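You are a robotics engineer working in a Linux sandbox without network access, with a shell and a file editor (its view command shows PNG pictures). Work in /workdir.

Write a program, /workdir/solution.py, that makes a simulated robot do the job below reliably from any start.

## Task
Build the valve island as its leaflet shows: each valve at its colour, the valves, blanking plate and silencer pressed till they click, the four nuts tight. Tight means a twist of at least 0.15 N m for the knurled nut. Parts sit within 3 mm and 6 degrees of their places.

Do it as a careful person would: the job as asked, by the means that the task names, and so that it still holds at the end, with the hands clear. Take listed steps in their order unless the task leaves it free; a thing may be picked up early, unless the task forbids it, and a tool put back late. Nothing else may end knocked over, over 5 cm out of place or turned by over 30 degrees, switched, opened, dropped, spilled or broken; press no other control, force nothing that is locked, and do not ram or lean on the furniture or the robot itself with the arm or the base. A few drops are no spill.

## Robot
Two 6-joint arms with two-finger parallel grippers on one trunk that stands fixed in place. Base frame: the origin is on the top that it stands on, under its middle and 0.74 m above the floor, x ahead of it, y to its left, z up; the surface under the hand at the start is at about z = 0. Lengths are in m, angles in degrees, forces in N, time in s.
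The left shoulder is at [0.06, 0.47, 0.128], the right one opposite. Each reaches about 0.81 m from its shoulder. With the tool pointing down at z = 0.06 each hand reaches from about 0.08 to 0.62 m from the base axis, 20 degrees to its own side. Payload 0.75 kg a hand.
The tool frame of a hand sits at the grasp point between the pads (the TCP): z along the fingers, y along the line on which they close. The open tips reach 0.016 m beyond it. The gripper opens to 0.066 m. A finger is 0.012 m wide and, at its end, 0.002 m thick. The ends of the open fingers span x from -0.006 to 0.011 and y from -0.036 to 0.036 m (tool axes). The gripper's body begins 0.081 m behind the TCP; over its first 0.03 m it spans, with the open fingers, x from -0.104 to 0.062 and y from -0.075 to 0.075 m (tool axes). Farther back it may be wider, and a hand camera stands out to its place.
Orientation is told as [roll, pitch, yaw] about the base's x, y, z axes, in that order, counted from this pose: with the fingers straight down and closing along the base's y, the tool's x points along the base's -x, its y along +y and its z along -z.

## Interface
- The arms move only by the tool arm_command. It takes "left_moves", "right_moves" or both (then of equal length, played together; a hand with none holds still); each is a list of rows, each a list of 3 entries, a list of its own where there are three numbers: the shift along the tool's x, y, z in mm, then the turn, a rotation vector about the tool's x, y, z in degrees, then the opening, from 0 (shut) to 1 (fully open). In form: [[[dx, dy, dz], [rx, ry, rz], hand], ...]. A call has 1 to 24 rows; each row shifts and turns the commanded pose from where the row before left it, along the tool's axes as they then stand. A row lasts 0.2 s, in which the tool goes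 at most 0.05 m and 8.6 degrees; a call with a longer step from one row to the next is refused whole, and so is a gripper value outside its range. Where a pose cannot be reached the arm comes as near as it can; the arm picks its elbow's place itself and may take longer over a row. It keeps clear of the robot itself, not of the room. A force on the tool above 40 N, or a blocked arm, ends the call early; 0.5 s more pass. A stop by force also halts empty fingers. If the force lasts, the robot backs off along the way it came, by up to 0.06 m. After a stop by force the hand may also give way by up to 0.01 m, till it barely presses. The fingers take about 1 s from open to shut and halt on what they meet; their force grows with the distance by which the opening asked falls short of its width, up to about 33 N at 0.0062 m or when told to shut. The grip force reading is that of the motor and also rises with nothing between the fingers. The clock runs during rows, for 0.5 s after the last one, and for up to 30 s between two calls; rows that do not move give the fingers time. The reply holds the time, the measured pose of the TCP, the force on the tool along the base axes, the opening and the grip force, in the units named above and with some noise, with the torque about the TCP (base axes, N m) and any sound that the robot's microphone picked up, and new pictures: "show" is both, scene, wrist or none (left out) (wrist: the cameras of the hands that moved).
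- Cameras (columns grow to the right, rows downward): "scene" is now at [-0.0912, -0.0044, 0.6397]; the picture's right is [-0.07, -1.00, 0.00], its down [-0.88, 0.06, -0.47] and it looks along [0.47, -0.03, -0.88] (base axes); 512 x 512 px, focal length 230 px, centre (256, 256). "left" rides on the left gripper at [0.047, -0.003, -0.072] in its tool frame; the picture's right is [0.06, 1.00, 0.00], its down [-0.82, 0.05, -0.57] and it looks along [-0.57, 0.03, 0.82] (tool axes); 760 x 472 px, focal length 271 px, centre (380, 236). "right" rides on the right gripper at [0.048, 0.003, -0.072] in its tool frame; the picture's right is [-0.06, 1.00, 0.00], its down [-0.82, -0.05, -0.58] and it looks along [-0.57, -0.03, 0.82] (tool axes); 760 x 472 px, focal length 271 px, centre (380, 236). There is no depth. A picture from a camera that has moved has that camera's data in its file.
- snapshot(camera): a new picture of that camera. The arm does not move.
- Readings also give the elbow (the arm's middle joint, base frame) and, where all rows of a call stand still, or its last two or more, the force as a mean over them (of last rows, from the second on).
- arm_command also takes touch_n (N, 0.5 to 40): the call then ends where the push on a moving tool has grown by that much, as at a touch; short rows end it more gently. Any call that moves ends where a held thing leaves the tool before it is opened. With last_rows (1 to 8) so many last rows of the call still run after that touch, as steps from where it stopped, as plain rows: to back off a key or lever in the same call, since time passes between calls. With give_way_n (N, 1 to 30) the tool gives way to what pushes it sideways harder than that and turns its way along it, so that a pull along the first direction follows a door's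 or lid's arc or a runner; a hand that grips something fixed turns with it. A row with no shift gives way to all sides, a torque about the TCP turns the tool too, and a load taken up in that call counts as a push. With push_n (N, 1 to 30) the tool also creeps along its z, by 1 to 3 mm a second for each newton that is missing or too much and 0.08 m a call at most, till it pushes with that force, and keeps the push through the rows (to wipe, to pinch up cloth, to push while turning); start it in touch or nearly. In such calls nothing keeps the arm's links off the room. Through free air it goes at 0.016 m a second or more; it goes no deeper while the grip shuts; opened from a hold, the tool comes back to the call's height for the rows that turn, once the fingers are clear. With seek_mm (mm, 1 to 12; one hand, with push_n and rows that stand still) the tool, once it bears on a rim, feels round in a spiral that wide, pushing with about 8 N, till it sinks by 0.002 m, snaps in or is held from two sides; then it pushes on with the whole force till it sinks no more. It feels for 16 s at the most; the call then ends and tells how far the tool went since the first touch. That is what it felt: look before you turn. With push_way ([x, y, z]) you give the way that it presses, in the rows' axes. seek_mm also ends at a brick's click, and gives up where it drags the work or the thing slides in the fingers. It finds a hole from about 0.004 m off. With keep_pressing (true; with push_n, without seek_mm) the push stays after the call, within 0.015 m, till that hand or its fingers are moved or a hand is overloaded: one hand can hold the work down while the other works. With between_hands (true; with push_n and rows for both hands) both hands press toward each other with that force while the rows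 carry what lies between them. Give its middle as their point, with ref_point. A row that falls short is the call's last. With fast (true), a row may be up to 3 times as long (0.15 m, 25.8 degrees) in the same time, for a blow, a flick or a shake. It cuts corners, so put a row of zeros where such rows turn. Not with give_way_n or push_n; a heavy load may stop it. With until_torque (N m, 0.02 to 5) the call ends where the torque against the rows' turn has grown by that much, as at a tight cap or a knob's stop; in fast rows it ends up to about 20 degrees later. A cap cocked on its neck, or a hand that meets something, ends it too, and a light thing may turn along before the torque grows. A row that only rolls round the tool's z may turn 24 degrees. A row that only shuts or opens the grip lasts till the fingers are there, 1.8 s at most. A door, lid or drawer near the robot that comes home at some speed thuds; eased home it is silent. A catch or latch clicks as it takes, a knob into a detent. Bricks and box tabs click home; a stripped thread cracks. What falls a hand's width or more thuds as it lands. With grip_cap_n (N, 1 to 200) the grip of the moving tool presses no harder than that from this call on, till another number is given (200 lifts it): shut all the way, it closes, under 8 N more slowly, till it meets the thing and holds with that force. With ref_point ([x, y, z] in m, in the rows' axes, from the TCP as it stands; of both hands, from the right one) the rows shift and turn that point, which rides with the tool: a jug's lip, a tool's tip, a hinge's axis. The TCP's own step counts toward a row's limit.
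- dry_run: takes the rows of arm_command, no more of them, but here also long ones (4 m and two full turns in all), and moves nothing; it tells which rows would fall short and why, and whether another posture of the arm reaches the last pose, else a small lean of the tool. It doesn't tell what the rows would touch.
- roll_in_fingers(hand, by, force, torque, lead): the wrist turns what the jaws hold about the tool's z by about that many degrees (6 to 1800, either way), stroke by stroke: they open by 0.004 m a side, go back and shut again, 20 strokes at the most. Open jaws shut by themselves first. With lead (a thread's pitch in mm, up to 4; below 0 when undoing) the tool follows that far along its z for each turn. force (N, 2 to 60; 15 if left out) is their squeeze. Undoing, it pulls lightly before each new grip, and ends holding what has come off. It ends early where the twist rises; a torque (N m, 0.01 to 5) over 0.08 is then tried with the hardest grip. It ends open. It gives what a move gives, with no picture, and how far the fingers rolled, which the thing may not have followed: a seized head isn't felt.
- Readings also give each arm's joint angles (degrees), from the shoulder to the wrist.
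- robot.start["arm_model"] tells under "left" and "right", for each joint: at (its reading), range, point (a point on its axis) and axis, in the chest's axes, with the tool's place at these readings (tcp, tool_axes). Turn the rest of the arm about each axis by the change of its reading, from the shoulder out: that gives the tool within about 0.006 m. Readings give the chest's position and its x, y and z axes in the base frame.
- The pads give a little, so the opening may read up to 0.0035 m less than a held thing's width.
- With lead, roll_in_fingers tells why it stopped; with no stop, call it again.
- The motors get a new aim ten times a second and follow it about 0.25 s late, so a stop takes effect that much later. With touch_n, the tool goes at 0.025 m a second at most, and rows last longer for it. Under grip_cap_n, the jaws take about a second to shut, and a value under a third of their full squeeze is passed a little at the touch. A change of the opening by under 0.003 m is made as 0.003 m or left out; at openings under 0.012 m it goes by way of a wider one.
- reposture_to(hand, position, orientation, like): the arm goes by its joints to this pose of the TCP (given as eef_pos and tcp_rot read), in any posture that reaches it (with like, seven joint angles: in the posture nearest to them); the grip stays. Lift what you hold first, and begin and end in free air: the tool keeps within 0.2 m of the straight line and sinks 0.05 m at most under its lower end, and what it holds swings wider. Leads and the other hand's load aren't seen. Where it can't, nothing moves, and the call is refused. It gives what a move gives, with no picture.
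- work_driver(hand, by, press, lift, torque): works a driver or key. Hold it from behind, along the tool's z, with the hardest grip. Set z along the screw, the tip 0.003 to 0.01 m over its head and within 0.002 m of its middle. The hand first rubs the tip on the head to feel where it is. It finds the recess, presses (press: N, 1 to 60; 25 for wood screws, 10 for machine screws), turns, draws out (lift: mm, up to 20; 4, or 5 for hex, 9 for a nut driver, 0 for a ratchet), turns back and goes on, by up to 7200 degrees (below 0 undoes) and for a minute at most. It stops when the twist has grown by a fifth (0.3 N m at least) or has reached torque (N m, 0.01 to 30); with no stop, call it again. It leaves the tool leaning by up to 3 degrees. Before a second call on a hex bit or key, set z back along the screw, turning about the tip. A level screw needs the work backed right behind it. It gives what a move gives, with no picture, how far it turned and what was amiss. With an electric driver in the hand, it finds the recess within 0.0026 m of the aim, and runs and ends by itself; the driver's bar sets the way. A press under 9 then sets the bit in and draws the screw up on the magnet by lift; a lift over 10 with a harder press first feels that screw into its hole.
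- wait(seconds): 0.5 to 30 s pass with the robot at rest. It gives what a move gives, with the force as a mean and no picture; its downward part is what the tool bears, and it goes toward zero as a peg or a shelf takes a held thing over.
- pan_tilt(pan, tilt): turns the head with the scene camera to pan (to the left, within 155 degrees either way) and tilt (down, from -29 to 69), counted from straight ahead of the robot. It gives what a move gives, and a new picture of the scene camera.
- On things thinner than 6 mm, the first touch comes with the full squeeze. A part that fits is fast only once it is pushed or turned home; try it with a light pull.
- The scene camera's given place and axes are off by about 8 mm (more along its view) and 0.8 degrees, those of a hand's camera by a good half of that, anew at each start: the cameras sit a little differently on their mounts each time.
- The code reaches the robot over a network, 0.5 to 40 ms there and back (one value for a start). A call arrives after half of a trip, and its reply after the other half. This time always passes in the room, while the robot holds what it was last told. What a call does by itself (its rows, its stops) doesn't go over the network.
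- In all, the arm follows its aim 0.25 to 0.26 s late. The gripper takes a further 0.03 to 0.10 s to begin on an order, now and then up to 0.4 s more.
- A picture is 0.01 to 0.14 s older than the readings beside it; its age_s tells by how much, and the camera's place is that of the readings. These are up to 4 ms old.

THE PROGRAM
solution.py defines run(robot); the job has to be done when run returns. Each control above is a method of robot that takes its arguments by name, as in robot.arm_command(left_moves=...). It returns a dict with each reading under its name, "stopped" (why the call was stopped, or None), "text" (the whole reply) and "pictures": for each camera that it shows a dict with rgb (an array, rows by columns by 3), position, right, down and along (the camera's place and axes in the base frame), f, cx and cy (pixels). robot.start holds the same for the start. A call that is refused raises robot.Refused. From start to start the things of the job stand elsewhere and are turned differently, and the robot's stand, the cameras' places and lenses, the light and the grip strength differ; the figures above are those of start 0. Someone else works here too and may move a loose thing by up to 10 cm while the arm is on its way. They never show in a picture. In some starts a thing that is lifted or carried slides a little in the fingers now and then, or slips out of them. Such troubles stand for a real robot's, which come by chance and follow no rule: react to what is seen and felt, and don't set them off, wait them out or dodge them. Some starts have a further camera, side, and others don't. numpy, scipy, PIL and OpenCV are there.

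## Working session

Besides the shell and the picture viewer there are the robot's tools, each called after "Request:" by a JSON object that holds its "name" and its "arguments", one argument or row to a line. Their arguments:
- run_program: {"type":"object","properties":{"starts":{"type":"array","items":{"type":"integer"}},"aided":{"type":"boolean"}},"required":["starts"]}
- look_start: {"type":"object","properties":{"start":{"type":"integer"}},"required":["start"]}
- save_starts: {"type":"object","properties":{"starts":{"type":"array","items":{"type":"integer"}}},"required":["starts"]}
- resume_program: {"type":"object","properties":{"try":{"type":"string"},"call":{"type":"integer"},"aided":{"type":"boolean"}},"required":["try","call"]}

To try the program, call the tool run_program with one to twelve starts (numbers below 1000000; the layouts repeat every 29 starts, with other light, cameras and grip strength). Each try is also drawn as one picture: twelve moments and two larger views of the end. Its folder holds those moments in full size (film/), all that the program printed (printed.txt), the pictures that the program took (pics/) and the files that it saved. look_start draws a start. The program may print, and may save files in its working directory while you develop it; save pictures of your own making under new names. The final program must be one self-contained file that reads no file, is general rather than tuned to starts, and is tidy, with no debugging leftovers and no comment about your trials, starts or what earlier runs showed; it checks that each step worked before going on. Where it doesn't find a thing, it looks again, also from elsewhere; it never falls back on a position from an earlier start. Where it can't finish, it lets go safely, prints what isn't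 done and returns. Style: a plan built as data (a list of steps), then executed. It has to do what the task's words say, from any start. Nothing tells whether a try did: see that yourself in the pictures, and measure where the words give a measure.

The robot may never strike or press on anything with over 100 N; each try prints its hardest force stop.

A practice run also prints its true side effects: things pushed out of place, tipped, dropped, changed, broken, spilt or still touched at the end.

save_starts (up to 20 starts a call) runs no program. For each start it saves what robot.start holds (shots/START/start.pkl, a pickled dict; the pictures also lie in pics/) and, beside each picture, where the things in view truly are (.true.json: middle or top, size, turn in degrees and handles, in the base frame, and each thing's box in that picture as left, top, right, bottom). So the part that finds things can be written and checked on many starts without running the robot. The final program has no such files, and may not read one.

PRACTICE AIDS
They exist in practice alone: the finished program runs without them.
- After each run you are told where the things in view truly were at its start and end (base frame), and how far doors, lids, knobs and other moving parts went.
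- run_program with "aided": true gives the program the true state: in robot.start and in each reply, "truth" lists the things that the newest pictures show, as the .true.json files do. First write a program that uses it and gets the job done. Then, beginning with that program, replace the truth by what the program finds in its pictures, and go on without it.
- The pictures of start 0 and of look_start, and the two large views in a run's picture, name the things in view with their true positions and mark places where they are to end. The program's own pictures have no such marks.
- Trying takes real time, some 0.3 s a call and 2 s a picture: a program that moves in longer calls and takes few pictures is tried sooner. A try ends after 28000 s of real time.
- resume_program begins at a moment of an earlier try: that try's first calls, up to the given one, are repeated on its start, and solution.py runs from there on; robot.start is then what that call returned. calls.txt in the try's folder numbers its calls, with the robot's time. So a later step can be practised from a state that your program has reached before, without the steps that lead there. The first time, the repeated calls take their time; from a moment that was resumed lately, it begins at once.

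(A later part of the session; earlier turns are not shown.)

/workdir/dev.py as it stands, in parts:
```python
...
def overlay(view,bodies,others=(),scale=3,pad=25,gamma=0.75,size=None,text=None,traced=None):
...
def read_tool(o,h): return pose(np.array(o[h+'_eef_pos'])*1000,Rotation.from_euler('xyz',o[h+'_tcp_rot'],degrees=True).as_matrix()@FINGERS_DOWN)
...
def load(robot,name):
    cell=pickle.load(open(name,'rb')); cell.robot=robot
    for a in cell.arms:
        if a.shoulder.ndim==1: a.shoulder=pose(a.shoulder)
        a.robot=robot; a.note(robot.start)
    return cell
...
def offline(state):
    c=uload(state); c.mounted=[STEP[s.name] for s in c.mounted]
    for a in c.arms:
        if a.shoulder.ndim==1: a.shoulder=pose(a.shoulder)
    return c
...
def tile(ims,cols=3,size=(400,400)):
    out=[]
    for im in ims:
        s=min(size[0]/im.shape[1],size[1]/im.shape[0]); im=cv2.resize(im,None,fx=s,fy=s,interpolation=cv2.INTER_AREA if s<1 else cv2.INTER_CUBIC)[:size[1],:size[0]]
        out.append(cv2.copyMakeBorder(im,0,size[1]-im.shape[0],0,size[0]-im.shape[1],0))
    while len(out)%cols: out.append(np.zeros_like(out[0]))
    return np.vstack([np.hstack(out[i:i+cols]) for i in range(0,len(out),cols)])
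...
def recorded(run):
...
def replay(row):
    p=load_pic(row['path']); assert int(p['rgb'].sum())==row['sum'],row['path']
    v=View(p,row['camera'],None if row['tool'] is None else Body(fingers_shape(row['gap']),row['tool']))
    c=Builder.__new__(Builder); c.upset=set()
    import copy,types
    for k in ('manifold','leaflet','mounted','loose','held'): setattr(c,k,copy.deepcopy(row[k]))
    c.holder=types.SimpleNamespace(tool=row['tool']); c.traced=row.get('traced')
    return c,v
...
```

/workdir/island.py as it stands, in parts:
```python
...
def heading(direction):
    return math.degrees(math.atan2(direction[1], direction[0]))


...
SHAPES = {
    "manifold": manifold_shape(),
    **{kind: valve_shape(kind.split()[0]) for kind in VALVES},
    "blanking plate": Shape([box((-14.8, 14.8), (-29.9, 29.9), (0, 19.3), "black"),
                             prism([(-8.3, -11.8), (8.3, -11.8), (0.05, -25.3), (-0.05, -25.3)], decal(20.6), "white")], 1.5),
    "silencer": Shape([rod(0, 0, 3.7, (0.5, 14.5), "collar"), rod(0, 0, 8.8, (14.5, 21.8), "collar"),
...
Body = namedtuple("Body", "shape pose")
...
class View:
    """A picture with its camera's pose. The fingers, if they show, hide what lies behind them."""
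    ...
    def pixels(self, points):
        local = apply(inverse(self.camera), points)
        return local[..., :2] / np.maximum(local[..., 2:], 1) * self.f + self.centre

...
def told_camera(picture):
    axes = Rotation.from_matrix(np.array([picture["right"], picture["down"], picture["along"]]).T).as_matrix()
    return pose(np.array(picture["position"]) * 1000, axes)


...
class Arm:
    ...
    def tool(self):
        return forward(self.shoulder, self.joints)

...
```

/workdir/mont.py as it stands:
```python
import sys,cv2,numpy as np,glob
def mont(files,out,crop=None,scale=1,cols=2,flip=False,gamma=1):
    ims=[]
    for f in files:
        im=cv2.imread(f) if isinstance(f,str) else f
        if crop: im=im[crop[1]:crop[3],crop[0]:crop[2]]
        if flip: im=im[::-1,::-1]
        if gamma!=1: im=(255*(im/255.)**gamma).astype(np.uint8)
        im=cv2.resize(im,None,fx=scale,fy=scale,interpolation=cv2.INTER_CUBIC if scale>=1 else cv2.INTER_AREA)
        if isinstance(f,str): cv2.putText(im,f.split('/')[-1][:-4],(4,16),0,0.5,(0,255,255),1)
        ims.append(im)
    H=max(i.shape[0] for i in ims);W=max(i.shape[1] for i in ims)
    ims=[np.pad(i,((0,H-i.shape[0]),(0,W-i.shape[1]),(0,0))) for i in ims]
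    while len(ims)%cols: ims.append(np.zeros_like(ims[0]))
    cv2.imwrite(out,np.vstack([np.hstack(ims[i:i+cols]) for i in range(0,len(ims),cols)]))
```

Request:
{"name": "run_program", "arguments": {
  "starts": [6,21,12,9,10,11]
}}

```text
start 6: the program crashed; ended at 1552 s after 969 calls; force stops 0; side effects: none; picture: runs/045_start6/film.png
truly, at the start (base frame, m): valve manifold middle [0.374, 0.029, 0.025], turned -96.0 degrees; solenoid coil middle [0.211, -0.034, 0.014], turned -95.0 degrees; solenoid coil middle [0.131, -0.158, 0.014], turned -66.0 degrees; solenoid coil middle [0.158, -0.3, 0.014], turned 180.0 degrees; solenoid coil middle [0.464, -0.312, 0.014], turned -156.0 degrees; red valve middle [0.289, 0.348, 0.036], turned -90.0 degrees; knurled nut middle [0.514, 0.213, 0.007], turned -92.0 degrees; green valve middle [0.197, 0.083, 0.015], turned -78.0 degrees; knurled nut middle [0.233, 0.291, 0.007], turned -4.0 degrees; yellow valve middle [0.242, 0.438, 0.015], turned 2.0 degrees; knurled nut middle [0.452, 0.413, 0.007], turned -75.0 degrees; blue valve middle [0.137, 0.294, 0.015], turned -65.0 degrees; knurled nut middle [0.421, 0.517, 0.007], turned 134.0 degrees; silencer middle [0.23, -0.334, 0.009], turned -84.0 degrees; blanking plate middle [0.209, -0.199, 0.01], turned -132.0 degrees; silencer holder middle [0.38, -0.305, 0.009], turned -90.0 degrees
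truly, at the end (base frame, m): valve manifold middle [0.374, 0.029, 0.025], turned -96.0 degrees; solenoid coil middle [0.408, 0.131, 0.08], turned -96.0 degrees; solenoid coil middle [0.403, 0.084, 0.08], turned -96.0 degrees; solenoid coil middle [0.398, 0.036, 0.08], turned -96.0 degrees; solenoid coil middle [0.394, -0.012, 0.08], turned -95.0 degrees; red valve middle [0.388, 0.133, 0.07], turned -96.0 degrees; knurled nut middle [0.514, 0.213, 0.007], turned -92.0 degrees; green valve middle [0.383, 0.086, 0.07], turned -96.0 degrees; knurled nut middle [0.397, 0.084, 0.104], turned 118.0 degrees; yellow valve middle [0.378, 0.038, 0.07], turned -96.0 degrees; knurled nut middle [0.402, 0.132, 0.101], turned -159.0 degrees; blue valve middle [0.374, -0.01, 0.07], turned -96.0 degrees; knurled nut middle [0.421, 0.517, 0.007], turned 134.0 degrees; silencer middle [0.372, -0.108, 0.063], turned 90.0 degrees; blanking plate middle [0.369, -0.058, 0.044], turned -96.0 degrees; valve island leaflet middle [0.586, -0.039, 0.133], turned -82.0 degrees
green coil: the coil can't be made out in the fingers
red nut: the nut can't be made out on its stem
red nut: the nut can't be made out on its stem
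red nut: the nut can't be made out on its stem
red nut: the nut can't be made out on its stem
red nut: the nut can't be made out on its stem
red nut: the nut can't be made out on its stem
green nut: the nut can't be made out on its stem
too many troubles

start 21: the program ran to its end; ended at 1754 s after 1170 calls; force stops 0; side effects: none; picture: runs/045_start21/film.png
truly, at the start (base frame, m): valve manifold middle [0.384, -0.055, 0.025], turned -73.0 degrees; solenoid coil middle [0.269, -0.374, 0.014], turned -129.0 degrees; solenoid coil middle [0.232, -0.191, 0.014], turned 6.0 degrees; solenoid coil middle [0.279, -0.271, 0.014], turned -102.0 degrees; solenoid coil middle [0.212, -0.483, 0.014], turned -26.0 degrees; red valve middle [0.238, 0.223, 0.036], turned -86.0 degrees; knurled nut middle [0.385, 0.195, 0.007], turned -13.0 degrees; green valve middle [0.201, 0.001, 0.015], turned -100.0 degrees; knurled nut middle [0.276, 0.295, 0.007], turned -84.0 degrees; yellow valve middle [0.273, 0.423, 0.015], turned -50.0 degrees; knurled nut middle [0.327, 0.236, 0.007], turned 40.0 degrees; blue valve middle [0.143, 0.3, 0.015], turned -144.0 degrees; knurled nut middle [0.31, 0.346, 0.007], turned -120.0 degrees; silencer middle [0.343, -0.452, 0.009], turned 117.0 degrees; blanking plate middle [0.363, -0.28, 0.01], turned 127.0 degrees; valve island leaflet middle [0.621, -0.111, 0.133], turned -92.0 degrees
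truly, at the end (base frame, m): valve manifold middle [0.384, -0.054, 0.025], turned -73.0 degrees; solenoid coil middle [0.389, 0.008, 0.08], turned -71.0 degrees; solenoid coil middle [0.375, 0.054, 0.08], turned -72.0 degrees; solenoid coil middle [0.418, -0.084, 0.08], turned -73.0 degrees; solenoid coil middle [0.403, -0.039, 0.08], turned -72.0 degrees; red valve middle [0.355, 0.048, 0.07], turned -73.0 degrees; knurled nut middle [0.412, -0.086, 0.101], turned -67.0 degrees; green valve middle [0.37, 0.002, 0.07], turned -73.0 degrees; knurled nut middle [0.383, 0.006, 0.101], turned 156.0 degrees; yellow valve middle [0.384, -0.044, 0.07], turned -73.0 degrees; knurled nut middle [0.369, 0.052, 0.101], turned -18.0 degrees; blue valve middle [0.398, -0.09, 0.07], turned -73.0 degrees; knurled nut middle [0.397, -0.04, 0.101], turned -26.0 degrees; silencer middle [0.435, -0.181, 0.063], turned 143.0 degrees; blanking plate middle [0.413, -0.136, 0.044], turned -73.0 degrees; silencer holder middle [0.38, -0.355, 0.009], turned -90.0 degrees
red coil: the right arm is at the end of its reach
red coil: the right arm is at the end of its reach

start 12: the program crashed; ended at 1100 s after 621 calls; force stops 0; side effects: none; picture: runs/045_start12/film.png
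truly, at the start (base frame, m): valve manifold middle [0.309, -0.112, 0.025], turned -88.0 degrees; solenoid coil middle [0.398, -0.043, 0.014], turned 10.0 degrees; solenoid coil middle [0.171, -0.249, 0.014], turned -81.0 degrees; solenoid coil middle [0.185, -0.024, 0.014], turned -44.0 degrees; solenoid coil middle [0.411, -0.255, 0.014], turned -106.0 degrees; red valve middle [0.321, 0.299, 0.036], turned -65.0 degrees; knurled nut middle [0.401, 0.108, 0.007], turned -98.0 degrees; green valve middle [0.167, 0.091, 0.015], turned -61.0 degrees; knurled nut middle [0.466, 0.063, 0.007], turned -122.0 degrees; yellow valve middle [0.19, 0.272, 0.015], turned 70.0 degrees; knurled nut middle [0.478, 0.283, 0.007], turned 97.0 degrees; blue valve middle [0.33, 0.22, 0.036], turned -55.0 degrees; knurled nut middle [0.383, 0.411, 0.007], turned 110.0 degrees; silencer middle [0.323, -0.388, 0.009], turned -65.0 degrees; blanking plate middle [0.515, -0.418, 0.01], turned -117.0 degrees; gaskets carton middle [0.695, 0.44, 0.035], turned -86.0 degrees
truly, at the end (base frame, m): valve manifold middle [0.309, -0.112, 0.025], turned -88.0 degrees; solenoid coil middle [0.398, -0.043, 0.014], turned 10.0 degrees; solenoid coil middle [0.328, -0.006, 0.08], turned -88.0 degrees; solenoid coil middle [0.332, -0.103, 0.08], turned -88.0 degrees; solenoid coil middle [0.331, -0.053, 0.08], turned -87.0 degrees; red valve middle [0.309, -0.007, 0.07], turned -88.0 degrees; knurled nut middle [0.401, 0.108, 0.007], turned -98.0 degrees; green valve middle [0.31, -0.055, 0.07], turned -88.0 degrees; knurled nut middle [0.466, 0.063, 0.007], turned -122.0 degrees; yellow valve middle [0.312, -0.103, 0.07], turned -89.0 degrees; knurled nut middle [0.478, 0.283, 0.007],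 turned 97.0 degrees; blue valve middle [0.314, -0.151, 0.07], turned -88.0 degrees; knurled nut middle [0.383, 0.411, 0.007], turned 110.0 degrees; silencer middle [0.325, -0.248, 0.063], turned -5.0 degrees; blanking plate middle [0.315, -0.199, 0.044], turned -89.0 degrees; silencer holder middle [0.38, -0.405, 0.009], turned -90.0 degrees
red coil: the right arm didn't get where it was sent
green coil: the right arm didn't get where it was sent
yellow coil: the right arm was stopped in row 4 (right hand): the held thing left the tool; the commanded pose is now the measured one
blue coil: the right arm is at the end of its reach
blue coil: no coil is in sight and in reach
blue coil: no hand can look at the place
blue coil: no coil is in sight and in reach
blue coil: no coil is in sight and in reach
too many troubles

start 9: the program ran to its end; ended at 1925 s after 1257 calls; force stops 1, the hardest at 40 N; side effects: none; picture: runs/045_start9/film.png
truly, at the start (base frame, m): valve manifold middle [0.338, -0.117, 0.025], turned 93.0 degrees; solenoid coil middle [0.096, -0.306, 0.014], turned 87.0 degrees; solenoid coil middle [0.324, -0.512, 0.014], turned -151.0 degrees; solenoid coil middle [0.211, -0.572, 0.014], turned -53.0 degrees; solenoid coil middle [0.204, -0.284, 0.014], turned -129.0 degrees; red valve middle [0.336, 0.281, 0.036], turned -116.0 degrees; knurled nut middle [0.402, 0.146, 0.007], turned -10.0 degrees; green valve middle [0.218, 0.153, 0.015], turned 96.0 degrees; knurled nut middle [0.309, 0.126, 0.007], turned -2.0 degrees; yellow valve middle [0.281, 0.421, 0.015], turned -122.0 degrees; knurled nut middle [0.46, 0.327, 0.007], turned 71.0 degrees; blue valve middle [0.322, 0.208, 0.015], turned -68.0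 degrees; knurled nut middle [0.534, 0.391, 0.007], turned -178.0 degrees; silencer middle [0.274, -0.434, 0.009], turned -30.0 degrees; blanking plate middle [0.418, -0.33, 0.01], turned -176.0 degrees; valve island leaflet middle [0.621, -0.03, 0.133], turned -100.0 degrees
truly, at the end (base frame, m): valve manifold middle [0.338, -0.117, 0.025], turned 93.0 degrees; solenoid coil middle [0.313, -0.08, 0.08], turned 93.0 degrees; solenoid coil middle [0.321, -0.223, 0.08], turned 93.0 degrees; solenoid coil middle [0.316, -0.127, 0.08], turned 92.0 degrees; solenoid coil middle [0.318, -0.175, 0.08], turned 93.0 degrees; red valve middle [0.341, -0.222, 0.07], turned 93.0 degrees; knurled nut middle [0.319, -0.079, 0.101], turned 62.0 degrees; green valve middle [0.339, -0.174, 0.07], turned 94.0 degrees; knurled nut middle [0.327, -0.223, 0.101], turned 109.0 degrees; yellow valve middle [0.336, -0.126, 0.07], turned 94.0 degrees; knurled nut middle [0.325, -0.175, 0.101], turned 168.0 degrees; blue valve middle [0.333, -0.079, 0.07], turned 93.0 degrees; knurled nut middle [0.322, -0.127, 0.101], turned -69.0 degrees; silencer middle [0.319, 0.019, 0.063], turned -176.0 degrees; blanking plate middle [0.33, -0.031, 0.044], turned 93.0 degrees; silencer holder middle [0.38, -0.405, 0.009], turned -90.0 degrees
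green valve: the green valve can't be made out in the fingers
blue valve: the right arm was stopped in row 9 (right hand): the held thing left the tool; the commanded pose is now the measured one
green nut: the fingers don't hold the nut as they should

start 10: the program ran to its end; ended at 2776 s after 1547 calls; force stops 0; side effects: none; picture: runs/045_start10/film.png
truly, at the start (base frame, m): valve manifold middle [0.305, -0.044, 0.025], turned -87.0 degrees; solenoid coil middle [0.404, -0.146, 0.014], turned 128.0 degrees; solenoid coil middle [0.194, -0.001, 0.014], turned 55.0 degrees; solenoid coil middle [0.166, -0.067, 0.014], turned -33.0 degrees; solenoid coil middle [0.455, -0.415, 0.014], turned -87.0 degrees; red valve middle [0.151, 0.301, 0.015], turned 142.0 degrees; knurled nut middle [0.319, 0.163, 0.007], turned -93.0 degrees; green valve middle [0.193, 0.184, 0.015], turned -130.0 degrees; knurled nut middle [0.353, 0.226, 0.007], turned -69.0 degrees; yellow valve middle [0.256, 0.479, 0.015], turned 137.0 degrees; knurled nut middle [0.433, 0.344, 0.007], turned 97.0 degrees; blue valve middle [0.284, 0.271, 0.015], turned 44.0 degrees; knurled nut middle [0.498, 0.423, 0.007], turned -57.0 degrees; silencer middle [0.287, -0.46, 0.009], turned -170.0 degrees; blanking plate middle [0.423, -0.247, 0.01], turned -11.0 degrees; silencer holder middle [0.38, -0.355, 0.009], turned -90.0 degrees
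truly, at the end (base frame, m): valve manifold middle [0.305, -0.044, 0.025], turned -87.0 degrees; solenoid coil middle [0.33, -0.082, 0.08], turned -87.0 degrees; solenoid coil middle [0.325, 0.014, 0.08], turned -89.0 degrees; solenoid coil middle [0.322, 0.062, 0.08], turned -89.0 degrees; solenoid coil middle [0.327, -0.034, 0.08], turned -87.0 degrees; red valve middle [0.303, 0.061, 0.07], turned -88.0 degrees; green valve middle [0.305, 0.013, 0.07], turned -88.0 degrees; knurled nut middle [0.317, 0.062, 0.101], turned -163.0 degrees; yellow valve middle [0.307, -0.034, 0.07], turned -87.0 degrees; knurled nut middle [0.319, 0.014, 0.101], turned 17.0 degrees; blue valve middle [0.309, -0.082, 0.07], turned -88.0 degrees; knurled nut middle [0.321, -0.034, 0.101], turned -179.0 degrees; silencer middle [0.322, -0.18, 0.063], turned 127.0 degrees; blanking plate middle [0.311, -0.13, 0.044], turned -88.0 degrees; silencer holder middle [0.38, -0.355, 0.009], turned -90.0 degrees
green coil: the coil doesn't go onto its seat
blue coil: the coil is not on its seat
blue coil: no coil is in sight and in reach
blue coil: no coil is in sight and in reach
blue coil: no coil is in sight and in reach
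blue coil: no coil is in sight and in reach
blue coil: no coil is in sight and in reach
Not done: blue coil
Not done: blue nut

start 11: the program ran to its end; ended at 1585 s after 1000 calls; force stops 0; side effects: none; picture: runs/045_start11/film.png
truly, at the start (base frame, m): valve manifold middle [0.228, -0.113, 0.025], turned 89.0 degrees; solenoid coil middle [0.393, -0.204, 0.014], turned -62.0 degrees; solenoid coil middle [0.406, -0.288, 0.014], turned 70.0 degrees; solenoid coil middle [0.248, -0.317, 0.014], turned -179.0 degrees; solenoid coil middle [0.494, -0.475, 0.014], turned 95.0 degrees; red valve middle [0.131, 0.244, 0.015], turned -138.0 degrees; knurled nut middle [0.448, 0.004, 0.007], turned 161.0 degrees; green valve middle [0.257, 0.133, 0.015], turned 115.0 degrees; knurled nut middle [0.336, 0.199, 0.007], turned 63.0 degrees; yellow valve middle [0.223, 0.354, 0.015], turned 80.0 degrees; knurled nut middle [0.363, 0.295, 0.007], turned -1.0 degrees; blue valve middle [0.37, 0.11, 0.036], turned -104.0 degrees; knurled nut middle [0.285, 0.437, 0.007], turned 136.0 degrees; silencer middle [0.348, -0.289, 0.009], turned 108.0 degrees; blanking plate middle [0.455, -0.39, 0.01], turned -55.0 degrees; valve island leaflet middle [0.585, -0.047, 0.133], turned -90.0 degrees
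truly, at the end (base frame, m): valve manifold middle [0.228, -0.112, 0.025], turned 89.0 degrees; solenoid coil middle [0.206, -0.074, 0.08], turned 93.0 degrees; solenoid coil middle [0.406, -0.288, 0.014], turned 70.0 degrees; solenoid coil middle [0.203, -0.217, 0.08], turned 89.0 degrees; solenoid coil middle [0.204, -0.17, 0.08], turned 89.0 degrees; red valve middle [0.224, -0.218, 0.07], turned 89.0 degrees; knurled nut middle [0.21, -0.218, 0.101], turned -111.0 degrees; green valve middle [0.224, -0.17, 0.07], turned 89.0 degrees; knurled nut middle [0.21, -0.17, 0.101], turned 159.0 degrees; yellow valve middle [0.223, 0.354, 0.015], turned 83.0 degrees; knurled nut middle [0.363, 0.295, 0.007], turned -1.0 degrees; blue valve middle [0.225, -0.074, 0.07], turned 89.0 degrees; knurled nut middle [0.211, -0.074, 0.101], turned -55.0 degrees; silencer middle [0.219, 0.024, 0.063], turned -140.0 degrees; blanking plate middle [0.226, -0.026, 0.044], turned 89.0 degrees; silencer holder middle [0.38, -0.405, 0.009], turned -90.0 degrees
yellow valve: the left arm didn't get where it was sent
yellow valve: the left arm didn't get where it was sent
yellow valve: the left arm didn't get where it was sent
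yellow valve: the left arm didn't get where it was sent
yellow valve: the left arm didn't get where it was sent
yellow valve: the left arm didn't get where it was sent
Not done: yellow valve
Not done: yellow coil
Not done: yellow nut
```

```bash
cd /workdir; sh show.sh 045_start6 "STEP red nut" 40; echo; sh show.sh 045_start6 "STEP green coil" 12; echo; sh show.sh 045_start11 "STEP yellow valve" 30
```

```text
#121 STEP red nut
#122 identify [422 508 0] nut [424 517 7] [1 6.9] 0.96
#123 identify [454 405 0] nut [455 412 7] [1 7] 0.98
#124 identify [236 290 0] nut [234 292 7] [1 6.8] 0.94
move nut [455 412 7] left 0.0 23 lean 0 None
#125 identify [586 432 0] green valve [615 389 15] [0 0.1] 0.07
#126 near 0.85 [0 0 -0.1 -0.1 0.1 0]
#127 gripped 0.84 79 [-0.6 0.3 0 -0.2 0 0]
#128 held 0.84 88 [0 -0.2 -0.2 0 -0.1 0] island 0.65 293 [1 0.6 -0.4 0.1 0 0.2] rel [-0.9 -3 32.1 -0.1 0.2 0]
#129 held 0.9 94 [0 0.1 0.1 0.1 0 0] island 0.62 228 [1.1 0.7 -0.3 0 0 0.3] rel [0.5 -1.1 18.5 0.1 0 -0.1]
 entry [0.3 -0.2 15.7 0.2 -0.1 -0.1]
 down nut [0 0 7.7 0.4 -0.3 -0.1]
#130 island 0.57 140 [1.1 0.9 -0.1 0 0 0.3]
#131 nut 0.68 0.54 [0.4 -0.5] 0.7 [-0.1 2.6 20.4]
 strokes 0.86/-0.01
#132 nut 0.57 0.48 [-0.1 -0.2] 0.7 [0.6 0.1 19.4]
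 strokes 1.72/0.04
#133 nut 0.66 0.47 [0.2 0.2] 0.4 [0.3 0.4 19.5]
 strokes 2.58/0.02
#134 nut 0.63 0.49 [-0.3 -0.5] 0.7 [0 -0.2 18.2]
 strokes 3.44/0.02
#135 nut 0.63 0.47 [0.1 0.4] 0.6 [0.4 0.3 19.7]
 strokes 4.3/0.03
#136 nut 0.64 0.46 [0.3 -0.1] 0.6 [-0.2 0.4 19.6]
 strokes 5.16/0.04
#137 nut 0.67 0.44 [-0.2 0] 0.6 [0.1 0.9 18.6]
 strokes 5.5/0.02 5.54/0.05 5.58/0.03 5.62/0.07 5.65/0.04 5.69/0.03 5.73/0.05 5.77/0.07 5.81/-0.0 5.85/0.01 5.89/0.03 5.93/0.02 5.96/0.08 6.0/0.22
#138 nut 0.66 0.41 [-0.1 0] 0.8 [0.3 0.3 17.9]
 strokes 6.03/0.39
#139 nut 0.67 0.35 [0.2 -0.1] 0.7 [0 0.3 18.9]
#140 island 0.65 161 [1 0.8 -0.1 0 0 0.4]
 present 0.84
TROUBLE red nut the nut can't be made out on its stem
#141 manifold 0.75 0.81 [376 25]
#142 island 0.64 168 [0.1 0 0 0 0 -0.1]
#143 nut 0.73 0.44 [0.5 -0.6] 0.6 [0.3 2 19.9]
 strokes 6.07/0.29 6.08/0.42
#144 nut 0.62 0.34 [-0.4 -0.1] 1.1 [-0.4 0.1 18.8]
#145 island 0.65 160 [0.1 -0.4 0 0 0 -0.3]
 present 0.83

#95 STEP green coil
move coil [128 -156 13] right 5.6 28 lean 0 [172 -94 0]
#96 identify [66 -4 0] coil [40 1 14] [0 7.4] 0.11
#97 near 0.7 [0.2 -0.3 0.1 -0.1 -0.1 -0.1]
#98 gripped 0.67 95 [0.7 0.2 -0.3 0.4 0.2 -0.3]
#99 slid? 0.26 0.44 [0.4 -2.6 -11.6 -11.6 0 -0.1] held 0.44 80 [0.4 -2.6 -11.6 -11.6 0 -0.1]
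TROUBLE green coil the coil can't be made out in the fingers
#100 manifold 0.77 0.86 [376 24]
#101 identify [174 -93 0] coil [171 -96 14] [1 7.7] 0.64
move coil [171 -96 14] left 0.8 28 lean 0 None
#102 identify [218 -88 0] green valve [173 -79 36] [0 0.1] 0.12
#103 near 0.72 [-0.2 -0.3 0 -0.1 0.1 -0.4]

#42 STEP yellow valve
#43 identify [223 347 0] yellow valve [222 351 15] [1 8.8] 0.7
move yellow valve [222 351 15] left 98.5 9 lean 45 [245 125 0]
#45 near 0.72 [0.2 0.1 0.2 -0.1 -0.3 0.1]
refused it found no way there; nothing moved
refused it found no way there; nothing moved
refused it found no way there; nothing moved
refused it found no way there; nothing moved
refused it found no way there; nothing moved
refused it found no way there; nothing moved
refused it found no way there; nothing moved
 short [0.6 -5.5 19.2] [198.6 351 22.9]
TROUBLE yellow valve the left arm didn't get where it was sent
#46 manifold 0.93 0.9 [221 -110]
#47 identify [223 348 0] yellow valve [223 351 15] [1 8.7] 0.57
 identify [276 370 0] green valve [233 383 15] [0 6.7] 0.11
move yellow valve [223 351 15] left 97.5 9 lean 45 [245 125 0]
#49 near 0.85 [0 0.4 1 0.2 0.5 -0.3]
refused it found no way there; nothing moved
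refused it found no way there; nothing moved
refused it found no way there; nothing moved
refused it found no way there; nothing moved
refused it found no way there; nothing moved
refused it found no way there; nothing moved
refused it found no way there; nothing moved
 short [0.8 -4.5 16.5] [198.8 351.1 23.7]
TROUBLE yellow valve the left arm didn't get where it was sent
#50 manifold 0.93 0.9 [221 -110]
#51 identify [223 348 0] yellow valve [222 351 15] [1 8.7] 0.71
move yellow valve [222 351 15] left 104.4 9 lean 45 [245 125 0]
```

```bash
cd /workdir && sh show.sh 045_start12 "STEP red coil" 70; cat last.py
```

```text
#68 STEP red coil
#69 identify [399 -43 0] coil [399 -43 14] [1 7.4] 0.6
 identify [380 -212 0] green valve [382 -250 15] [0 0.3] 0.3
#70 identify [174 -247 0] coil [173 -249 14] [1 7.4] 0.69
 identify [256 -234 0] coil [273 -228 14] [0 0.1] 0.09
#71 identify [413 -254 0] coil [413 -255 14] [1 7.2] 0.52
 identify [552 -348 0] yellow valve [554 -317 36] [0 8.1] 0.02
#72 identify [188 -24 0] coil [186 -25 14] [1 7.5] 0.72
 identify [276 76 0] yellow valve [285 94 36] [0 0.1] 0.15
move coil [399 -43 14] right 0.0 28 lean 0 None
#74 near 0.68 [0.4 -0.3 -0.5 0 -0.1 -1.2]
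 short [0.9 0.6 5.5] [401 -48.8 27.2]
TROUBLE red coil the right arm didn't get where it was sent
#75 manifold 0.8 0.88 [314 -117]
#76 identify [174 -247 0] coil [172 -249 14] [1 7.8] 0.8
#77 identify [413 -254 0] coil [413 -255 14] [1 8] 0.84
#78 identify [188 -24 0] coil [186 -24 14] [1 7.6] 0.73
 identify [334 80 0] yellow valve [321 44 36] [0 0.1] 0.06
 identify [238 -10 0] yellow valve [283 24 36] [0 0.3] 0.34
#79 identify [401 -41 0] coil [399 -43 14] [1 7.9] 0.73
move coil [172 -249 14] right 0.0 28 lean 0 None
#81 near 0.79 [-0.1 0.2 0.1 -0.1 0 0.8]
#82 gripped 0.6 86 [0.3 0.2 -0.5 0.5 -0.2 0.3]
#83 held 0.95 152 [0 -0.1 -0.2 -0.1 0 0.1] island 0.69 240 [0.4 0.8 0 0 0 0] rel [-1.1 -1.4 58.2 -0.1 0.1 0.3]
#84 held 0.91 146 [0 0 0 -0.1 0 0.1] island 0.71 258 [0.2 0.9 0 0 0 0.1] rel [0.1 0 44 -0.1 -0.2 0.1]
 entry [0.1 -0.2 43.9 -0.2 0 -0.1]
 down coil [0.2 -0.1 14.1 0.3 0.3 0.4]
#85 held 0.96 153 [0 0.1 0.1 0.1 0.1 0] island 0.74 159 [0.2 1 0 0 0 0] rel [0.2 -0.2 14.2 0.5 0.4 0.5]
 entry [-0.9 1.4 43.9 0.1 0.1 0.1]
 down coil [-0.8 2.1 39.5 0.7 1 0]
#86 held 0.96 154 [0 0 0 0 0 0] island 0.74 214 [0.4 1 0.2 0 0 0] rel [-1.1 2.1 39.3 0.7 0.9 0]
 entry [-2.2 -0.7 41.8 -0.1 0.1 0.5]
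 down coil [-0.8 -0.7 7.8 0.2 0.5 0.4]
#87 held 0.94 150 [0 0 0 0 0 0] island 0.74 155 [0.1 0.6 0.1 0 0 0] rel [-0.6 -0.3 7.9 0.2 0.5 0.4]
 entry [1 1.4 44.3 0.2 0 -0.1]
 down coil [1.3 1.6 39.3 0.7 0.8 0]
#88 held 0.95 152 [0 0 0 0 0 0] island 0.74 229 [0.4 0.7 0.1 0 0 0] rel [1 1.4 39.2 0.7 0.7 0.1]
 entry [1.8 -0.7 43.3 -0.2 -0.1 -0.3]
 down coil [0.9 -0.3 37 0.3 0.8 -0.3]
#89 held 0.9 144 [0 -0.1 0 -0.1 0 0] island 0.72 232 [0.2 0.9 0 0 0 0] rel [1.1 -0.5 37 0.2 0.8 -0.3]
 entry [-1 -2.3 45.2 0.1 0 0]
 down coil [-0.1 -1.1 1 0.3 0.4 -0.1]
#90 island 0.67 305 [0.3 1.1 0 0 0 0.1]
 present 0.7
MARK red_coil 762.5
STEP green coil
move coil [399 -43 14] right 0.7 28 lean 0 None
#91 identify [502 -22 0] yellow valve [537 -58 36] [1 8.4] 0.48
 identify [438 -32 0] silencer [394 -76 9] [0 0.2] 0.22
 identify [372 2 0] green valve [354 24 15] [0 0.2] 0.17
#92 near 0.8 [0.2 0.1 -0.5 -0.2 0 -0.4]
 short [0.1 1.1 5.7] [400.4 -49 26.9]
TROUBLE green coil the right arm didn't get where it was sent
#93 manifold 0.8 0.87 [314 -117]
#94 identify [413 -254 0] coil [414 -255 14] [1 7.7] 0.7
#95 identify [188 -24 0] coil [186 -25 14] [1 7.6] 0.78
 identify [246 -2 0] green valve [262 -18 15] [0 0.2] 0.16
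move coil [414 -255 14] right 0.7 28 lean 0 None
#97 near 0.61 [-0.1 -0.2 0.2 -0.1 0.1 -0.9]
#98 gripped 0.47 69 [0.2 -0.3 -0.5 0 0.5 -0.8]
#99 held 0.88 147 [0 -0.1 0 -0.2 -0.1 0] island 0.62 278 [0.2 0.7 0 0 0 0] rel [-0.7 -0.8 58.7 -0.4 -0.1 0.1]
#100 held 0.86 143 [0 0 0 0 0 0] island 0.65 297 [0 0.8 0 0 0 0.1] rel [-0.1 0.7 47.8 0.1 -0.1 0.1]
 entry [-0.1 0.2 43.6 0.2 0 0.2]
 down coil [-0.7 0 0.1 0.2 0.1 0.3]
#101 island 0.6 325 [0.2 0.6 0.1 0 0 0]
 present 0.68
MARK green_coil 863.8
STEP yellow coil
move coil [186 -25 14] right 0.7 28 lean 0 None
#102 identify [228 -18 0] coil [203 -23 14] [0 0.3] 0.26
from dev import *
run=sys.argv[1]; rows=recorded('runs/'+run); idx=[int(a) for a in sys.argv[2:]]; ims=[]
for i in idx:
    c,v=replay(rows[i]); bodies=[t.body for t in c.loose]+[c.island]
    if c.held: bodies.append(Body(c.held.body.shape,rows[i]['tool']@c.held.pose))
    im=np.ascontiguousarray((255*(v.rgb[...,::-1]/255.)**.75).astype(np.uint8)); im=cv2.resize(im,None,fx=2,fy=2,interpolation=cv2.INTER_CUBIC)
    for b in bodies:
        e=visible_edges(v,b,[o for o in bodies if o is not b])
        for p in v.pixels(apply(b.pose,e.points)): cv2.circle(im,tuple(np.round(p*2+.5).astype(int)),1,(255,0,255),-1)
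    if rows[i]['side']!='scene': im=im[:900,260:1260]
    cv2.putText(im,str(i%len(rows)),(5,30),0,1,(0,255,255),2); ims.append(im)
n=len(ims); cv2.imwrite('v/a.png',tile(ims,min(n,3),(660,600) if n>2 else (800,720)))
```

```bash
cd /workdir && sh show.sh 045_start10 "STEP green coil" 75
```

```text
#85 STEP green coil
#86 identify [448 -417 0] coil [449 -415 14] [1 7.9] 0.84
#87 identify [399 -146 0] coil [398 -146 14] [1 7.8] 0.79
 identify [366 -178 0] green valve [368 -189 36] [0 0.1] 0.06
move coil [449 -415 14] right 0.7 28 lean 0 None
#89 near 0.95 [0.1 0.3 -0.5 0.3 0 0.1]
#90 gripped 0.88 129 [0.2 0.2 -0.5 0.1 -0.1 0.3]
#91 held 0.87 156 [0 0.1 -0.1 0.1 0.1 0] island 0.67 421 [-0.1 -0.3 0 0 0 -0.2] rel [0.1 -0.4 60.3 0.1 0 0.2]
#92 held 0.88 158 [0 0 0 0 0.1 0] island 0.71 414 [-0.2 -0.1 0.1 0 0 -0.2] rel [1.8 0.2 45.8 0 -0.2 0.1]
 entry [-0.5 -0.8 44 0 0.1 0.2]
 down coil [-0.3 0.3 13.4 0.3 0.5 0.1]
#93 held 0.87 157 [0 0 0 0 0 0] island 0.7 346 [0 -0.4 0.1 0 0 -0.2] rel [-0.4 0.6 13.5 0.2 0.5 0.1]
 entry [1.5 -0.6 43 0 -0.3 0.1]
 down coil [0.5 -0.1 21.8 0.2 0.4 0]
#94 held 0.84 152 [0 0 0 0 0 0] island 0.73 406 [0 -0.3 -0.1 0 0 -0.2] rel [0.5 -0.3 21.9 0.2 0.5 0]
 entry [-0.8 -1.1 43.8 -0.1 0 0]
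 down coil [-1.6 -1.8 39.3 0.1 0.8 0]
#95 held 0.87 157 [0 0 0 0 0 0] island 0.63 395 [0.2 -0.5 0.1 0 0 -0.1] rel [-1.8 -1.6 39.2 0.1 0.7 0]
 entry [1.1 1.2 43.4 0.1 -0.1 0.1]
 down coil [0.3 0.7 2.5 0.2 0.8 -0.2]
#96 slid? 0.76 0.77 [0 0 0 0 0 -0.1] held 0.76 136 [0 0 0 0 0 0] island 0.76 343 [0 -0.1 -0.1 0 0 -0.2] rel [0.4 0.3 2.6 0.2 0.8 -0.2]
 entry [0.5 -1.9 44.5 0 0 -0.1]
 down coil [-0.2 -2 39.3 0.3 0.8 0]
#97 held 0.88 159 [0 0 0 0 0 0] island 0.68 437 [-0.2 -0.2 0.1 0 0 -0.2] rel [0 -1.9 39.2 0.3 0.8 0]
 entry [-2.5 -0.8 41.8 -0.5 0 0.1]
 down coil [-0.5 0.6 11.9 -0.2 -0.1 -0.1]
#98 held 0.88 158 [0 0 0 0 0 0] island 0.66 324 [-0.1 -0.5 -0.2 0 0 -0.1] rel [-0.6 0.9 12.2 -0.2 -0.1 -0.2]
 entry [2.2 0.4 43.8 -0.2 0.1 0.1]
 down coil [1.1 1.5 37.6 0.4 1 0]
#99 held 0.92 166 [0 0 0 0 0.1 0] island 0.73 417 [-0.1 -0.1 0.1 0 0 -0.2] rel [1.1 1.2 37.4 0.5 1 0]
 entry [1.9 -0.9 44.4 0.4 0.3 0.1]
 down coil [0.3 -0.4 8.9 0.7 1.2 0]
#100 held 0.86 154 [0 -0.1 0 -0.1 0 0] island 0.75 364 [0 -0.2 -0.1 0 0 -0.2] rel [0.3 -0.5 9.1 0.6 1.2 0]
 entry [1.6 -1 44.1 0.1 0.3 0.1]
 down coil [1 -1.2 28.2 0.3 0.8 -0.1]
#101 held 0.89 160 [0 0.1 -0.1 0.1 0 0] island 0.7 436 [0.1 -0.3 0.1 0 0 -0.2] rel [1 -0.9 27.9 0.4 0.9 -0.2]
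 entry [-2.4 0.7 43.6 -0.1 0.2 -0.3]
 down coil [-2.8 1.5 39.1 0.4 0.9 -0.3]
#102 held 0.84 152 [0 0 0 0 0 0] island 0.7 399 [-0.1 -0.2 -0.1 0 0 -0.2] rel [-2.8 1.3 39.2 0.4 0.8 -0.2]
 entry [2.9 0.6 43.6 0.1 -0.3 -0.4]
 down coil [2.9 0.7 39 0.5 0.7 -0.4]
#103 held 0.88 158 [0 0 0 0 0 0] island 0.71 420 [0 -0.3 -0.1 0 0 -0.2] rel [2.9 0.9 39.1 0.5 0.8 -0.4]
 entry [-0.2 2.5 44.2 0.1 0.4 0.5]
 down coil [-0.7 3.1 39.4 0.6 1.2 0.5]
#104 held 0.88 159 [0 0 0 0 0 0] island 0.72 413 [-0.2 -0.1 0.1 0 0 -0.2] rel [-0.5 2.9 39.1 0.5 1.2 0.4]
TROUBLE green coil the coil doesn't go onto its seat
#105 manifold 0.84 0.87 [302 -48]
#106 identify [397 -148 0] coil [397 -147 14] [1 7.4] 0.57
 identify [366 -94 0] red valve [337 -81 36] [0 0.2] 0.21
 identify [366 -134 0] red valve [344 -141 36] [0 0.1] 0.1
 identify [368 -182 0] yellow valve [366 -200 36] [0 0.2] 0.2
#107 identify [191 1 0] coil [188 0 14] [1 7.8] 0.71
#108 identify [171 100 0] coil [169 100 14] [1 7.8] 0.71
move coil [169 100 14] left 0.7 28 lean 0 None
#109 identify [64 28 0] coil [51 8 20] [0 6.1] 0.19
#110 near 0.0 [0 0 0 0 0 0]
#111 identify [168 100 0] coil [194 46 14] [0 5.8] 0.3
 identify [204 44 0] coil [199 43 14] [1 7.5] 0.58
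 identify [60 34 0] coil [41 31 20] [0 5.9] 0.23
move coil [188 0 14] left 1.4 28 lean 0 None
#112 identify [230 12 0] green valve [199 -19 15] [0 0.1] 0.1
 identify [68 12 0] blanking plate [39 18 10] [0 6.4] 0.3
#113 near 0.8 [0.5 0 -0.3 -0.2 0 0.6]
#114 gripped 0.82 117 [0.7 0.7 -1 -0.1 0 1]
#115 held 0.86 134 [0 -0.2 0 -0.7 0.1 0.2] island 0.7 419 [-0.2 -0.1 0.1 0 0 -0.1] rel [0.8 -0.7 57.3 -0.8 0.3 0.1]
#116 held 0.88 137 [0 -0.1 0.1 -0.1 0.1 0.1] island 0.7 393 [0 0 0.1 0 0 -0.1] rel [0.1 0 46.1 0 0 0.1]
 entry [-0.2 -0.5 41.7 -0.1 -0.1 -0.1]
 down coil [0.1 -0.9 -0.3 -0.2 -0.2 -0.3]
#117 island 0.74 478 [0 -0.1 0.1 0 0 -0.1]
 present 0.94
MARK green_coil 987.4
STEP yellow coil
move coil [200 43 14] right 0.7 28 lean 1 None
#118 identify [68 12 0] blanking plate [43 15 10] [0 6.4] 0.32
 identify [236 50 0] coil [221 46 14] [0 0.2] 0.17
```

```bash
cd /workdir && sh show.sh 045_start10 "STEP blue coil" 26; grep -n -B3 -A22 "down coil \[-0.3" runs/045_start10/out.txt | grep -E "sank|lowered|entry|down" | cut -c1-80 | head -30; echo;  sh show.sh 045_start12 "STEP yellow coil" 42 | tail -36 | grep -v "^ identify"
```

```text
#123 STEP blue coil
move coil [397 -147 14] right 3.4 28 lean 15 None
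#124 identify [366 -142 0] red valve [379 -151 36] [0 0.1] 0.11
#125 near 0.8 [0 -0.1 -0.3 -0.1 -0.1 0.1]
#126 gripped 0.71 94 [-0.8 -0.7 -0.2 -0.2 -0.1 0.1]
#127 slid? 0.8 0.79 [0 0 -0.3 1.1 0.1 0.1] held 0.8 186 [0 0 -0.3 1 0.1 0] island 0.69 426 [0.2 -0.1 -0.1 0.1 0 -0.2] rel [-0.9 1.9 62.4 0.9 0.2 0.2]
#128 slid? 0.76 0.76 [0 0 0 0.1 0.1 0.1] held 0.76 176 [0 -0.1 -0.1 0.1 0.1 0.1] island 0.63 382 [0.2 0.3 -0.2 0 0 -0.1] rel [-1.8 0.3 46.7 0.3 0 0]
 entry [-0.1 0.1 44.2 0 -0.1 -0.3]
 down coil [0.4 -0.9 -0.5 -0.1 0.1 0]
#129 island 0.7 468 [0.3 -0.3 -0.3 0 0 -0.3]
 present 0.43
TROUBLE blue coil the coil is not on its seat
#130 manifold 0.79 0.84 [302 -48]
#133 identify [366 -168 0] green valve [337 -168 36] [0 0.1] 0.12
#134 identify [508 -178 0] silencer [483 -174 9] [0 7.2] 0.28
#135 identify [504 -180 0] red valve [508 -173 36] [0 7.1] 0.03
#138 identify [360 66 0] green valve [329 82 36] [0 3.2] 0.19
#139 identify [373 -356 0] holder [374 -355 9] [1 8.6] 0.8
#140 identify [372 12 0] red valve [361 -1 36] [0 0.1] 0.07
#142 identify [66 16 0] coil [51 7 20] [0 7.1] 0.11
#146 identify [347 220 0] nut [348 226 7] [1 7.2] 0.96
 identify [315 158 0] nut [314 163 7] [1 7.4] 0.99
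#149 identify [570 244 0] silencer [575 224 9] [0 6.4] 0.27
#154 identify [426 334 0] nut [429 344 7] [1 6.8] 0.88
#157 identify [500 432 0] nut [495 423 7] [1 7.8] 0.9
#159 TROUBLE blue coil no coil is in sight and in reach

#102 identify [228 -18 0] coil [203 -23 14] [0 0.3] 0.26
#103 near 0.76 [-0.2 -0.1 -0.1 -0.1 -0.1 -0.8]
#104 gripped 0.61 87 [1.6 0 -0.7 0.6 0 0.5]
 ! 880.5 | stopped in row 4 (right hand): the held thing left the tool ([184.6, -28.6, 148.3], [0.2, -3.4, -1.4], 0.0)
TROUBLE yellow coil the right arm was stopped in row 4 (right hand): the held thing left the tool
#105 manifold 0.79 0.84 [314 -117]
#106 identify [168 -26 0] coil [166 -26 14] [1 7.8] 0.82
move coil [166 -26 14] right 0.7 28 lean 0 None
#108 near 0.8 [0 -0.1 -0.1 -0.1 0 0.8]
#109 gripped 0.61 86 [0.7 0.2 -0.7 0.6 0 -0.4]
#110 held 0.92 150 [0.1 -0.1 -0.1 -0.1 -0.1 0.1] island 0.56 260 [-0.2 0.5 0.1 0 0 -0.1] rel [0 1.5 59 -0.3 0 -0.1]
#111 held 0.94 154 [0 0 0 0 0 0] island 0.57 283 [-0.1 0.8 0.1 0 0 -0.1] rel [-0.3 0.5 48.5 0.2 0.1 0]
 entry [0.3 -0.2 43.4 -0.1 -0.3 -0.2]
 down coil [0.9 -0.5 -0.5 0.1 0 -0.2]
#112 island 0.56 318 [0 0.7 0.3 0 0 -0.1]
 present 0.59
MARK yellow_coil 954.0
STEP blue coil
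#115 identify [220 -14 0] green valve [260 -3 15] [0 0.3] 0.26
#116 identify [60 30 0] coil [28 31 14] [0 6.8] 0.24
#119 identify [218 -192 0] blue valve [238 -192 36] [0 0.3] 0.26
#120 identify [398 -42 0] coil [400 -43 14] [1 7.8] 0.89
move coil [400 -43 14] right 11.6 40 lean 15 [418 -56 0]
#121 identify [368 -38 0] green valve [384 -7 36] [0 0] 0.04
TROUBLE blue coil the right arm is at the end of its reach
#122 manifold 0.79 0.83 [314 -117]
TROUBLE blue coil no coil is in sight and in reach
#123 manifold 0.79 0.83 [314 -117]
TROUBLE blue coil no hand can look at the place
#124 manifold 0.79 0.83 [314 -117]
TROUBLE blue coil no coil is in sight and in reach
#125 manifold 0.79 0.82 [314 -117]
TROUBLE blue coil no coil is in sight and in reach
```

```bash
cd /workdir && cat > t66.py <<'E'
from dev import *
rows=recorded('runs/045_start12'); ims=[]
for i in (75,74,91):
    c,v=replay(rows[i]); print(c.leaflet[:2,3],heading(c.leaflet[:3,0]))
    ims.append(overlay(v,[Body(SHAPES['leaflet'],c.leaflet),c.island],pad=60,size=(700,600)))
cv2.imwrite('v/a.png',tile(ims,3,(660,600)))
E
python t66.py
```

```text
[ 527.39 -151.3 ] -87.0
[ 527.39 -151.3 ] -87.0
[ 527.39 -151.3 ] -87.0
```

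View /workdir/v/a.png

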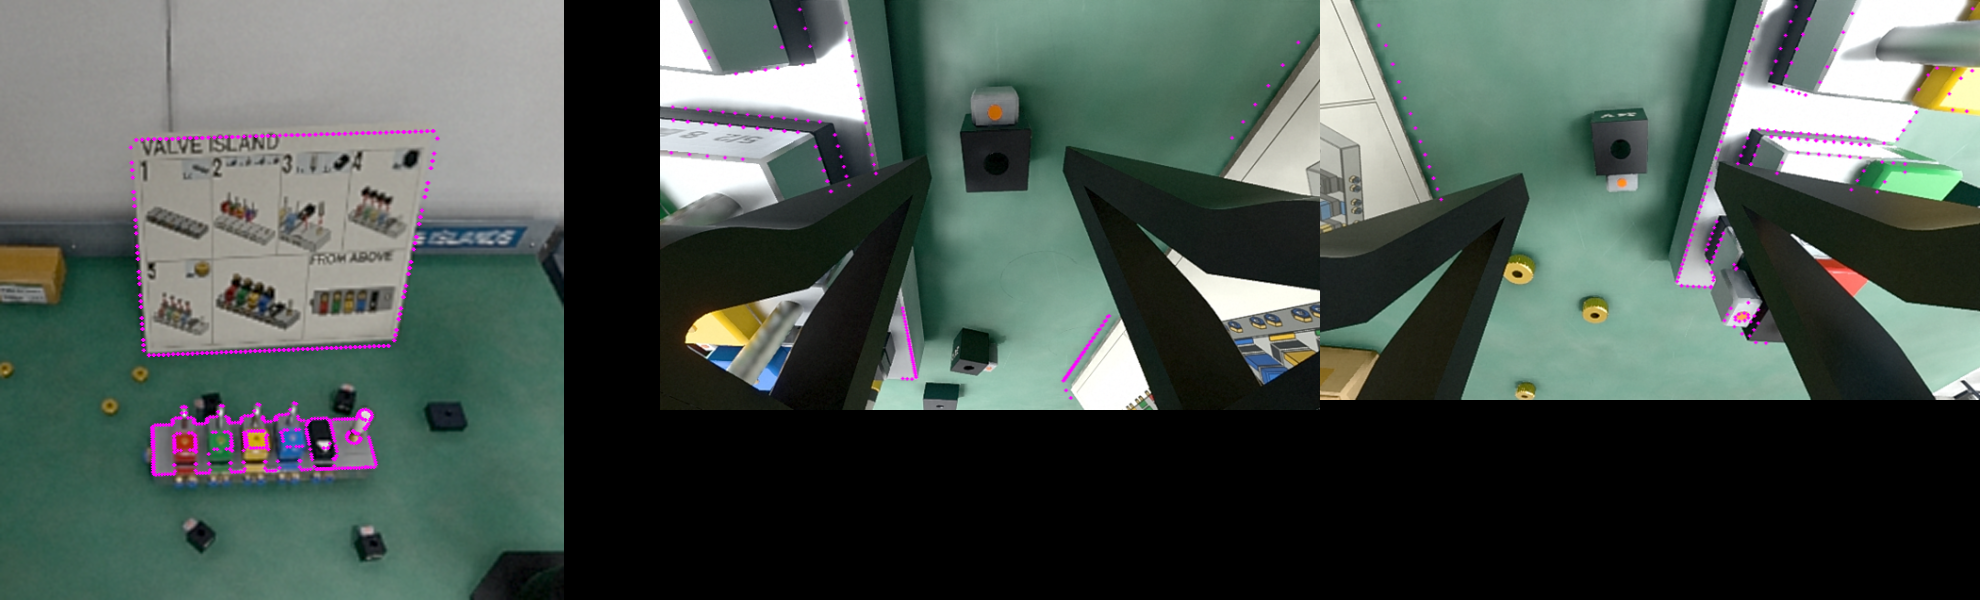

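```bash
cd /workdir && grep -A8 "near 0.68 \[ 0.4" runs/045_start12/out.txt | cut -c1-150 | head -9; grep -n "miss" runs/045_start12/out.txt | wc -l; grep -B7 -m1 "short" runs/045_start12/out.txt | cut -c1-150; echo; awk '/STEP green coil/{f=1} f&&/sank|lowered|entry|down/{print}' runs/045_start10/out.txt | cut -c1-70 | head -36; sed -n 1,3p runs/045_start12/calls.txt
```

```text
   near 0.68 [ 0.41 -0.33 -0.49  0.04 -0.07 -1.16]
      miss [-0.04  1.01  5.28] [ 0.04 -0.36 -0.37  0.1   0.46 -0.1 ]
      miss [0.06 1.61 5.29] [ 0.04 -0.41 -0.27  0.17  0.2  -0.31]
      miss [0.17 1.51 5.6 ] [ 0.03 -0.55 -0.07  0.17 -0.   -0.22]
      miss [0.87 0.61 5.48] [-0.01 -0.55 -0.06 -0.05  0.05 -0.21]
      short [0.87 0.61 5.48] [401.03 -48.75  27.16]
TROUBLE red coil the right arm didn't get where it was sent
#view 75 scene
   manifold 0.8 0.88 [ 314. -117.]
69
#view 73 right
#view 74 right
   near 0.68 [ 0.41 -0.33 -0.49  0.04 -0.07 -1.16]
      miss [-0.04  1.01  5.28] [ 0.04 -0.36 -0.37  0.1   0.46 -0.1 ]
      miss [0.06 1.61 5.29] [ 0.04 -0.41 -0.27  0.17  0.2  -0.31]
      miss [0.17 1.51 5.6 ] [ 0.03 -0.55 -0.07  0.17 -0.   -0.22]
      miss [0.87 0.61 5.48] [-0.01 -0.55 -0.06 -0.05  0.05 -0.21]
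      short [0.87 0.61 5.48] [401.03 -48.75  27.16]

   entry [-0.53 -0.83 44.   -0.03  0.14  0.16]
      sank 7.0 [ 0.39  0.09 -7.01]
      sank 14.0 [  1.08  -0.71 -12.31]
      sank 21.0 [  1.07  -0.92 -19.71]
      sank 28.0 [  0.76  -1.02 -26.91]
      lowered [  1.25  -0.22 -29.75]
   down coil [-0.26  0.26 13.45  0.28  0.53  0.12]
   entry [ 1.49 -0.57 42.97  0.   -0.27  0.09]
      sank 7.0 [ 0.3   0.7  -4.93]
      sank 14.0 [ -0.21   0.19 -12.04]
      sank 21.0 [  0.28   0.58 -17.74]
      lowered [  0.27   0.68 -20.69]
   down coil [ 0.48 -0.07 21.79  0.23  0.42  0.01]
   entry [-0.82 -1.13 43.8  -0.08 -0.03 -0.02]
      sank 7.0 [-0.7   0.49 -4.43]
      lowered [-0.7   0.49 -4.51]
   down coil [-1.62 -1.75 39.3   0.05  0.77  0.04]
   entry [ 1.1   1.25 43.37  0.15 -0.07  0.14]
      sank 7.0 [-0.5  -0.11 -4.87]
      sank 14.0 [-0.21  0.39 -9.69]
      sank 21.0 [ -0.42   0.38 -16.89]
      sank 28.0 [ -0.63   0.38 -24.69]
      sank 35.0 [ -0.65   0.47 -30.69]
      sank 42.0 [ -0.57   0.57 -38.01]
      lowered [ -0.58   0.47 -40.82]
   down coil [ 0.26  0.73  2.55  0.2   0.83 -0.25]
   entry [ 0.45 -1.85 44.5  -0.03 -0.   -0.06]
      sank 7.0 [-1.   -0.61 -5.45]
      lowered [-0.3   0.29 -5.2 ]
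   down coil [-0.23 -1.99 39.31  0.29  0.79  0.  ]
   entry [-2.5  -0.76 41.75 -0.47  0.03  0.14]
      sank 7.0 [ 0.59 -1.31 -4.4 ]
      sank 14.0 [  1.18  -1.91 -11.68]
      sank 21.0 [  1.57  -1.82 -19.19]
      sank 28.0 [  1.37  -1.72 -23.38]
      lowered [  1.26  -2.03 -28.38]
1 0.7 s reposture_to
2 1.4 s reposture_to
3 3.2 s arm_command
```

```bash
cd /workdir && cat > t67.py <<'E'
from dev import *
# the gripper as the scene camera sees it, with the balls drawn on it
rows=recorded('runs/045_start12'); c0=offline('runs/045_start12/ready.pkl'); ims=[]
for s,side in ((12,'right'),(21,'right'),(14,'right'),(4,'left')):
    o=pickle.load(open(f'shots/{s}/start.pkl','rb')); p=o['pictures']['scene']; v=View(p,told_camera(p)); tool=read_tool(o,side)
    px=v.pixels(tool[:3,3]+[0,0,60]).astype(int); lo=np.clip(px-[75,75],0,361)
    ims.append(cv2.resize((255*(v.rgb[lo[1]:lo[1]+150,lo[0]:lo[0]+150,::-1]/255.)**.55).astype(np.uint8),None,fx=4,fy=4,interpolation=cv2.INTER_CUBIC))
cv2.imwrite('v/a.png',tile(ims,2,(600,600)))
E
python t67.py
```

```text
(no output)
```

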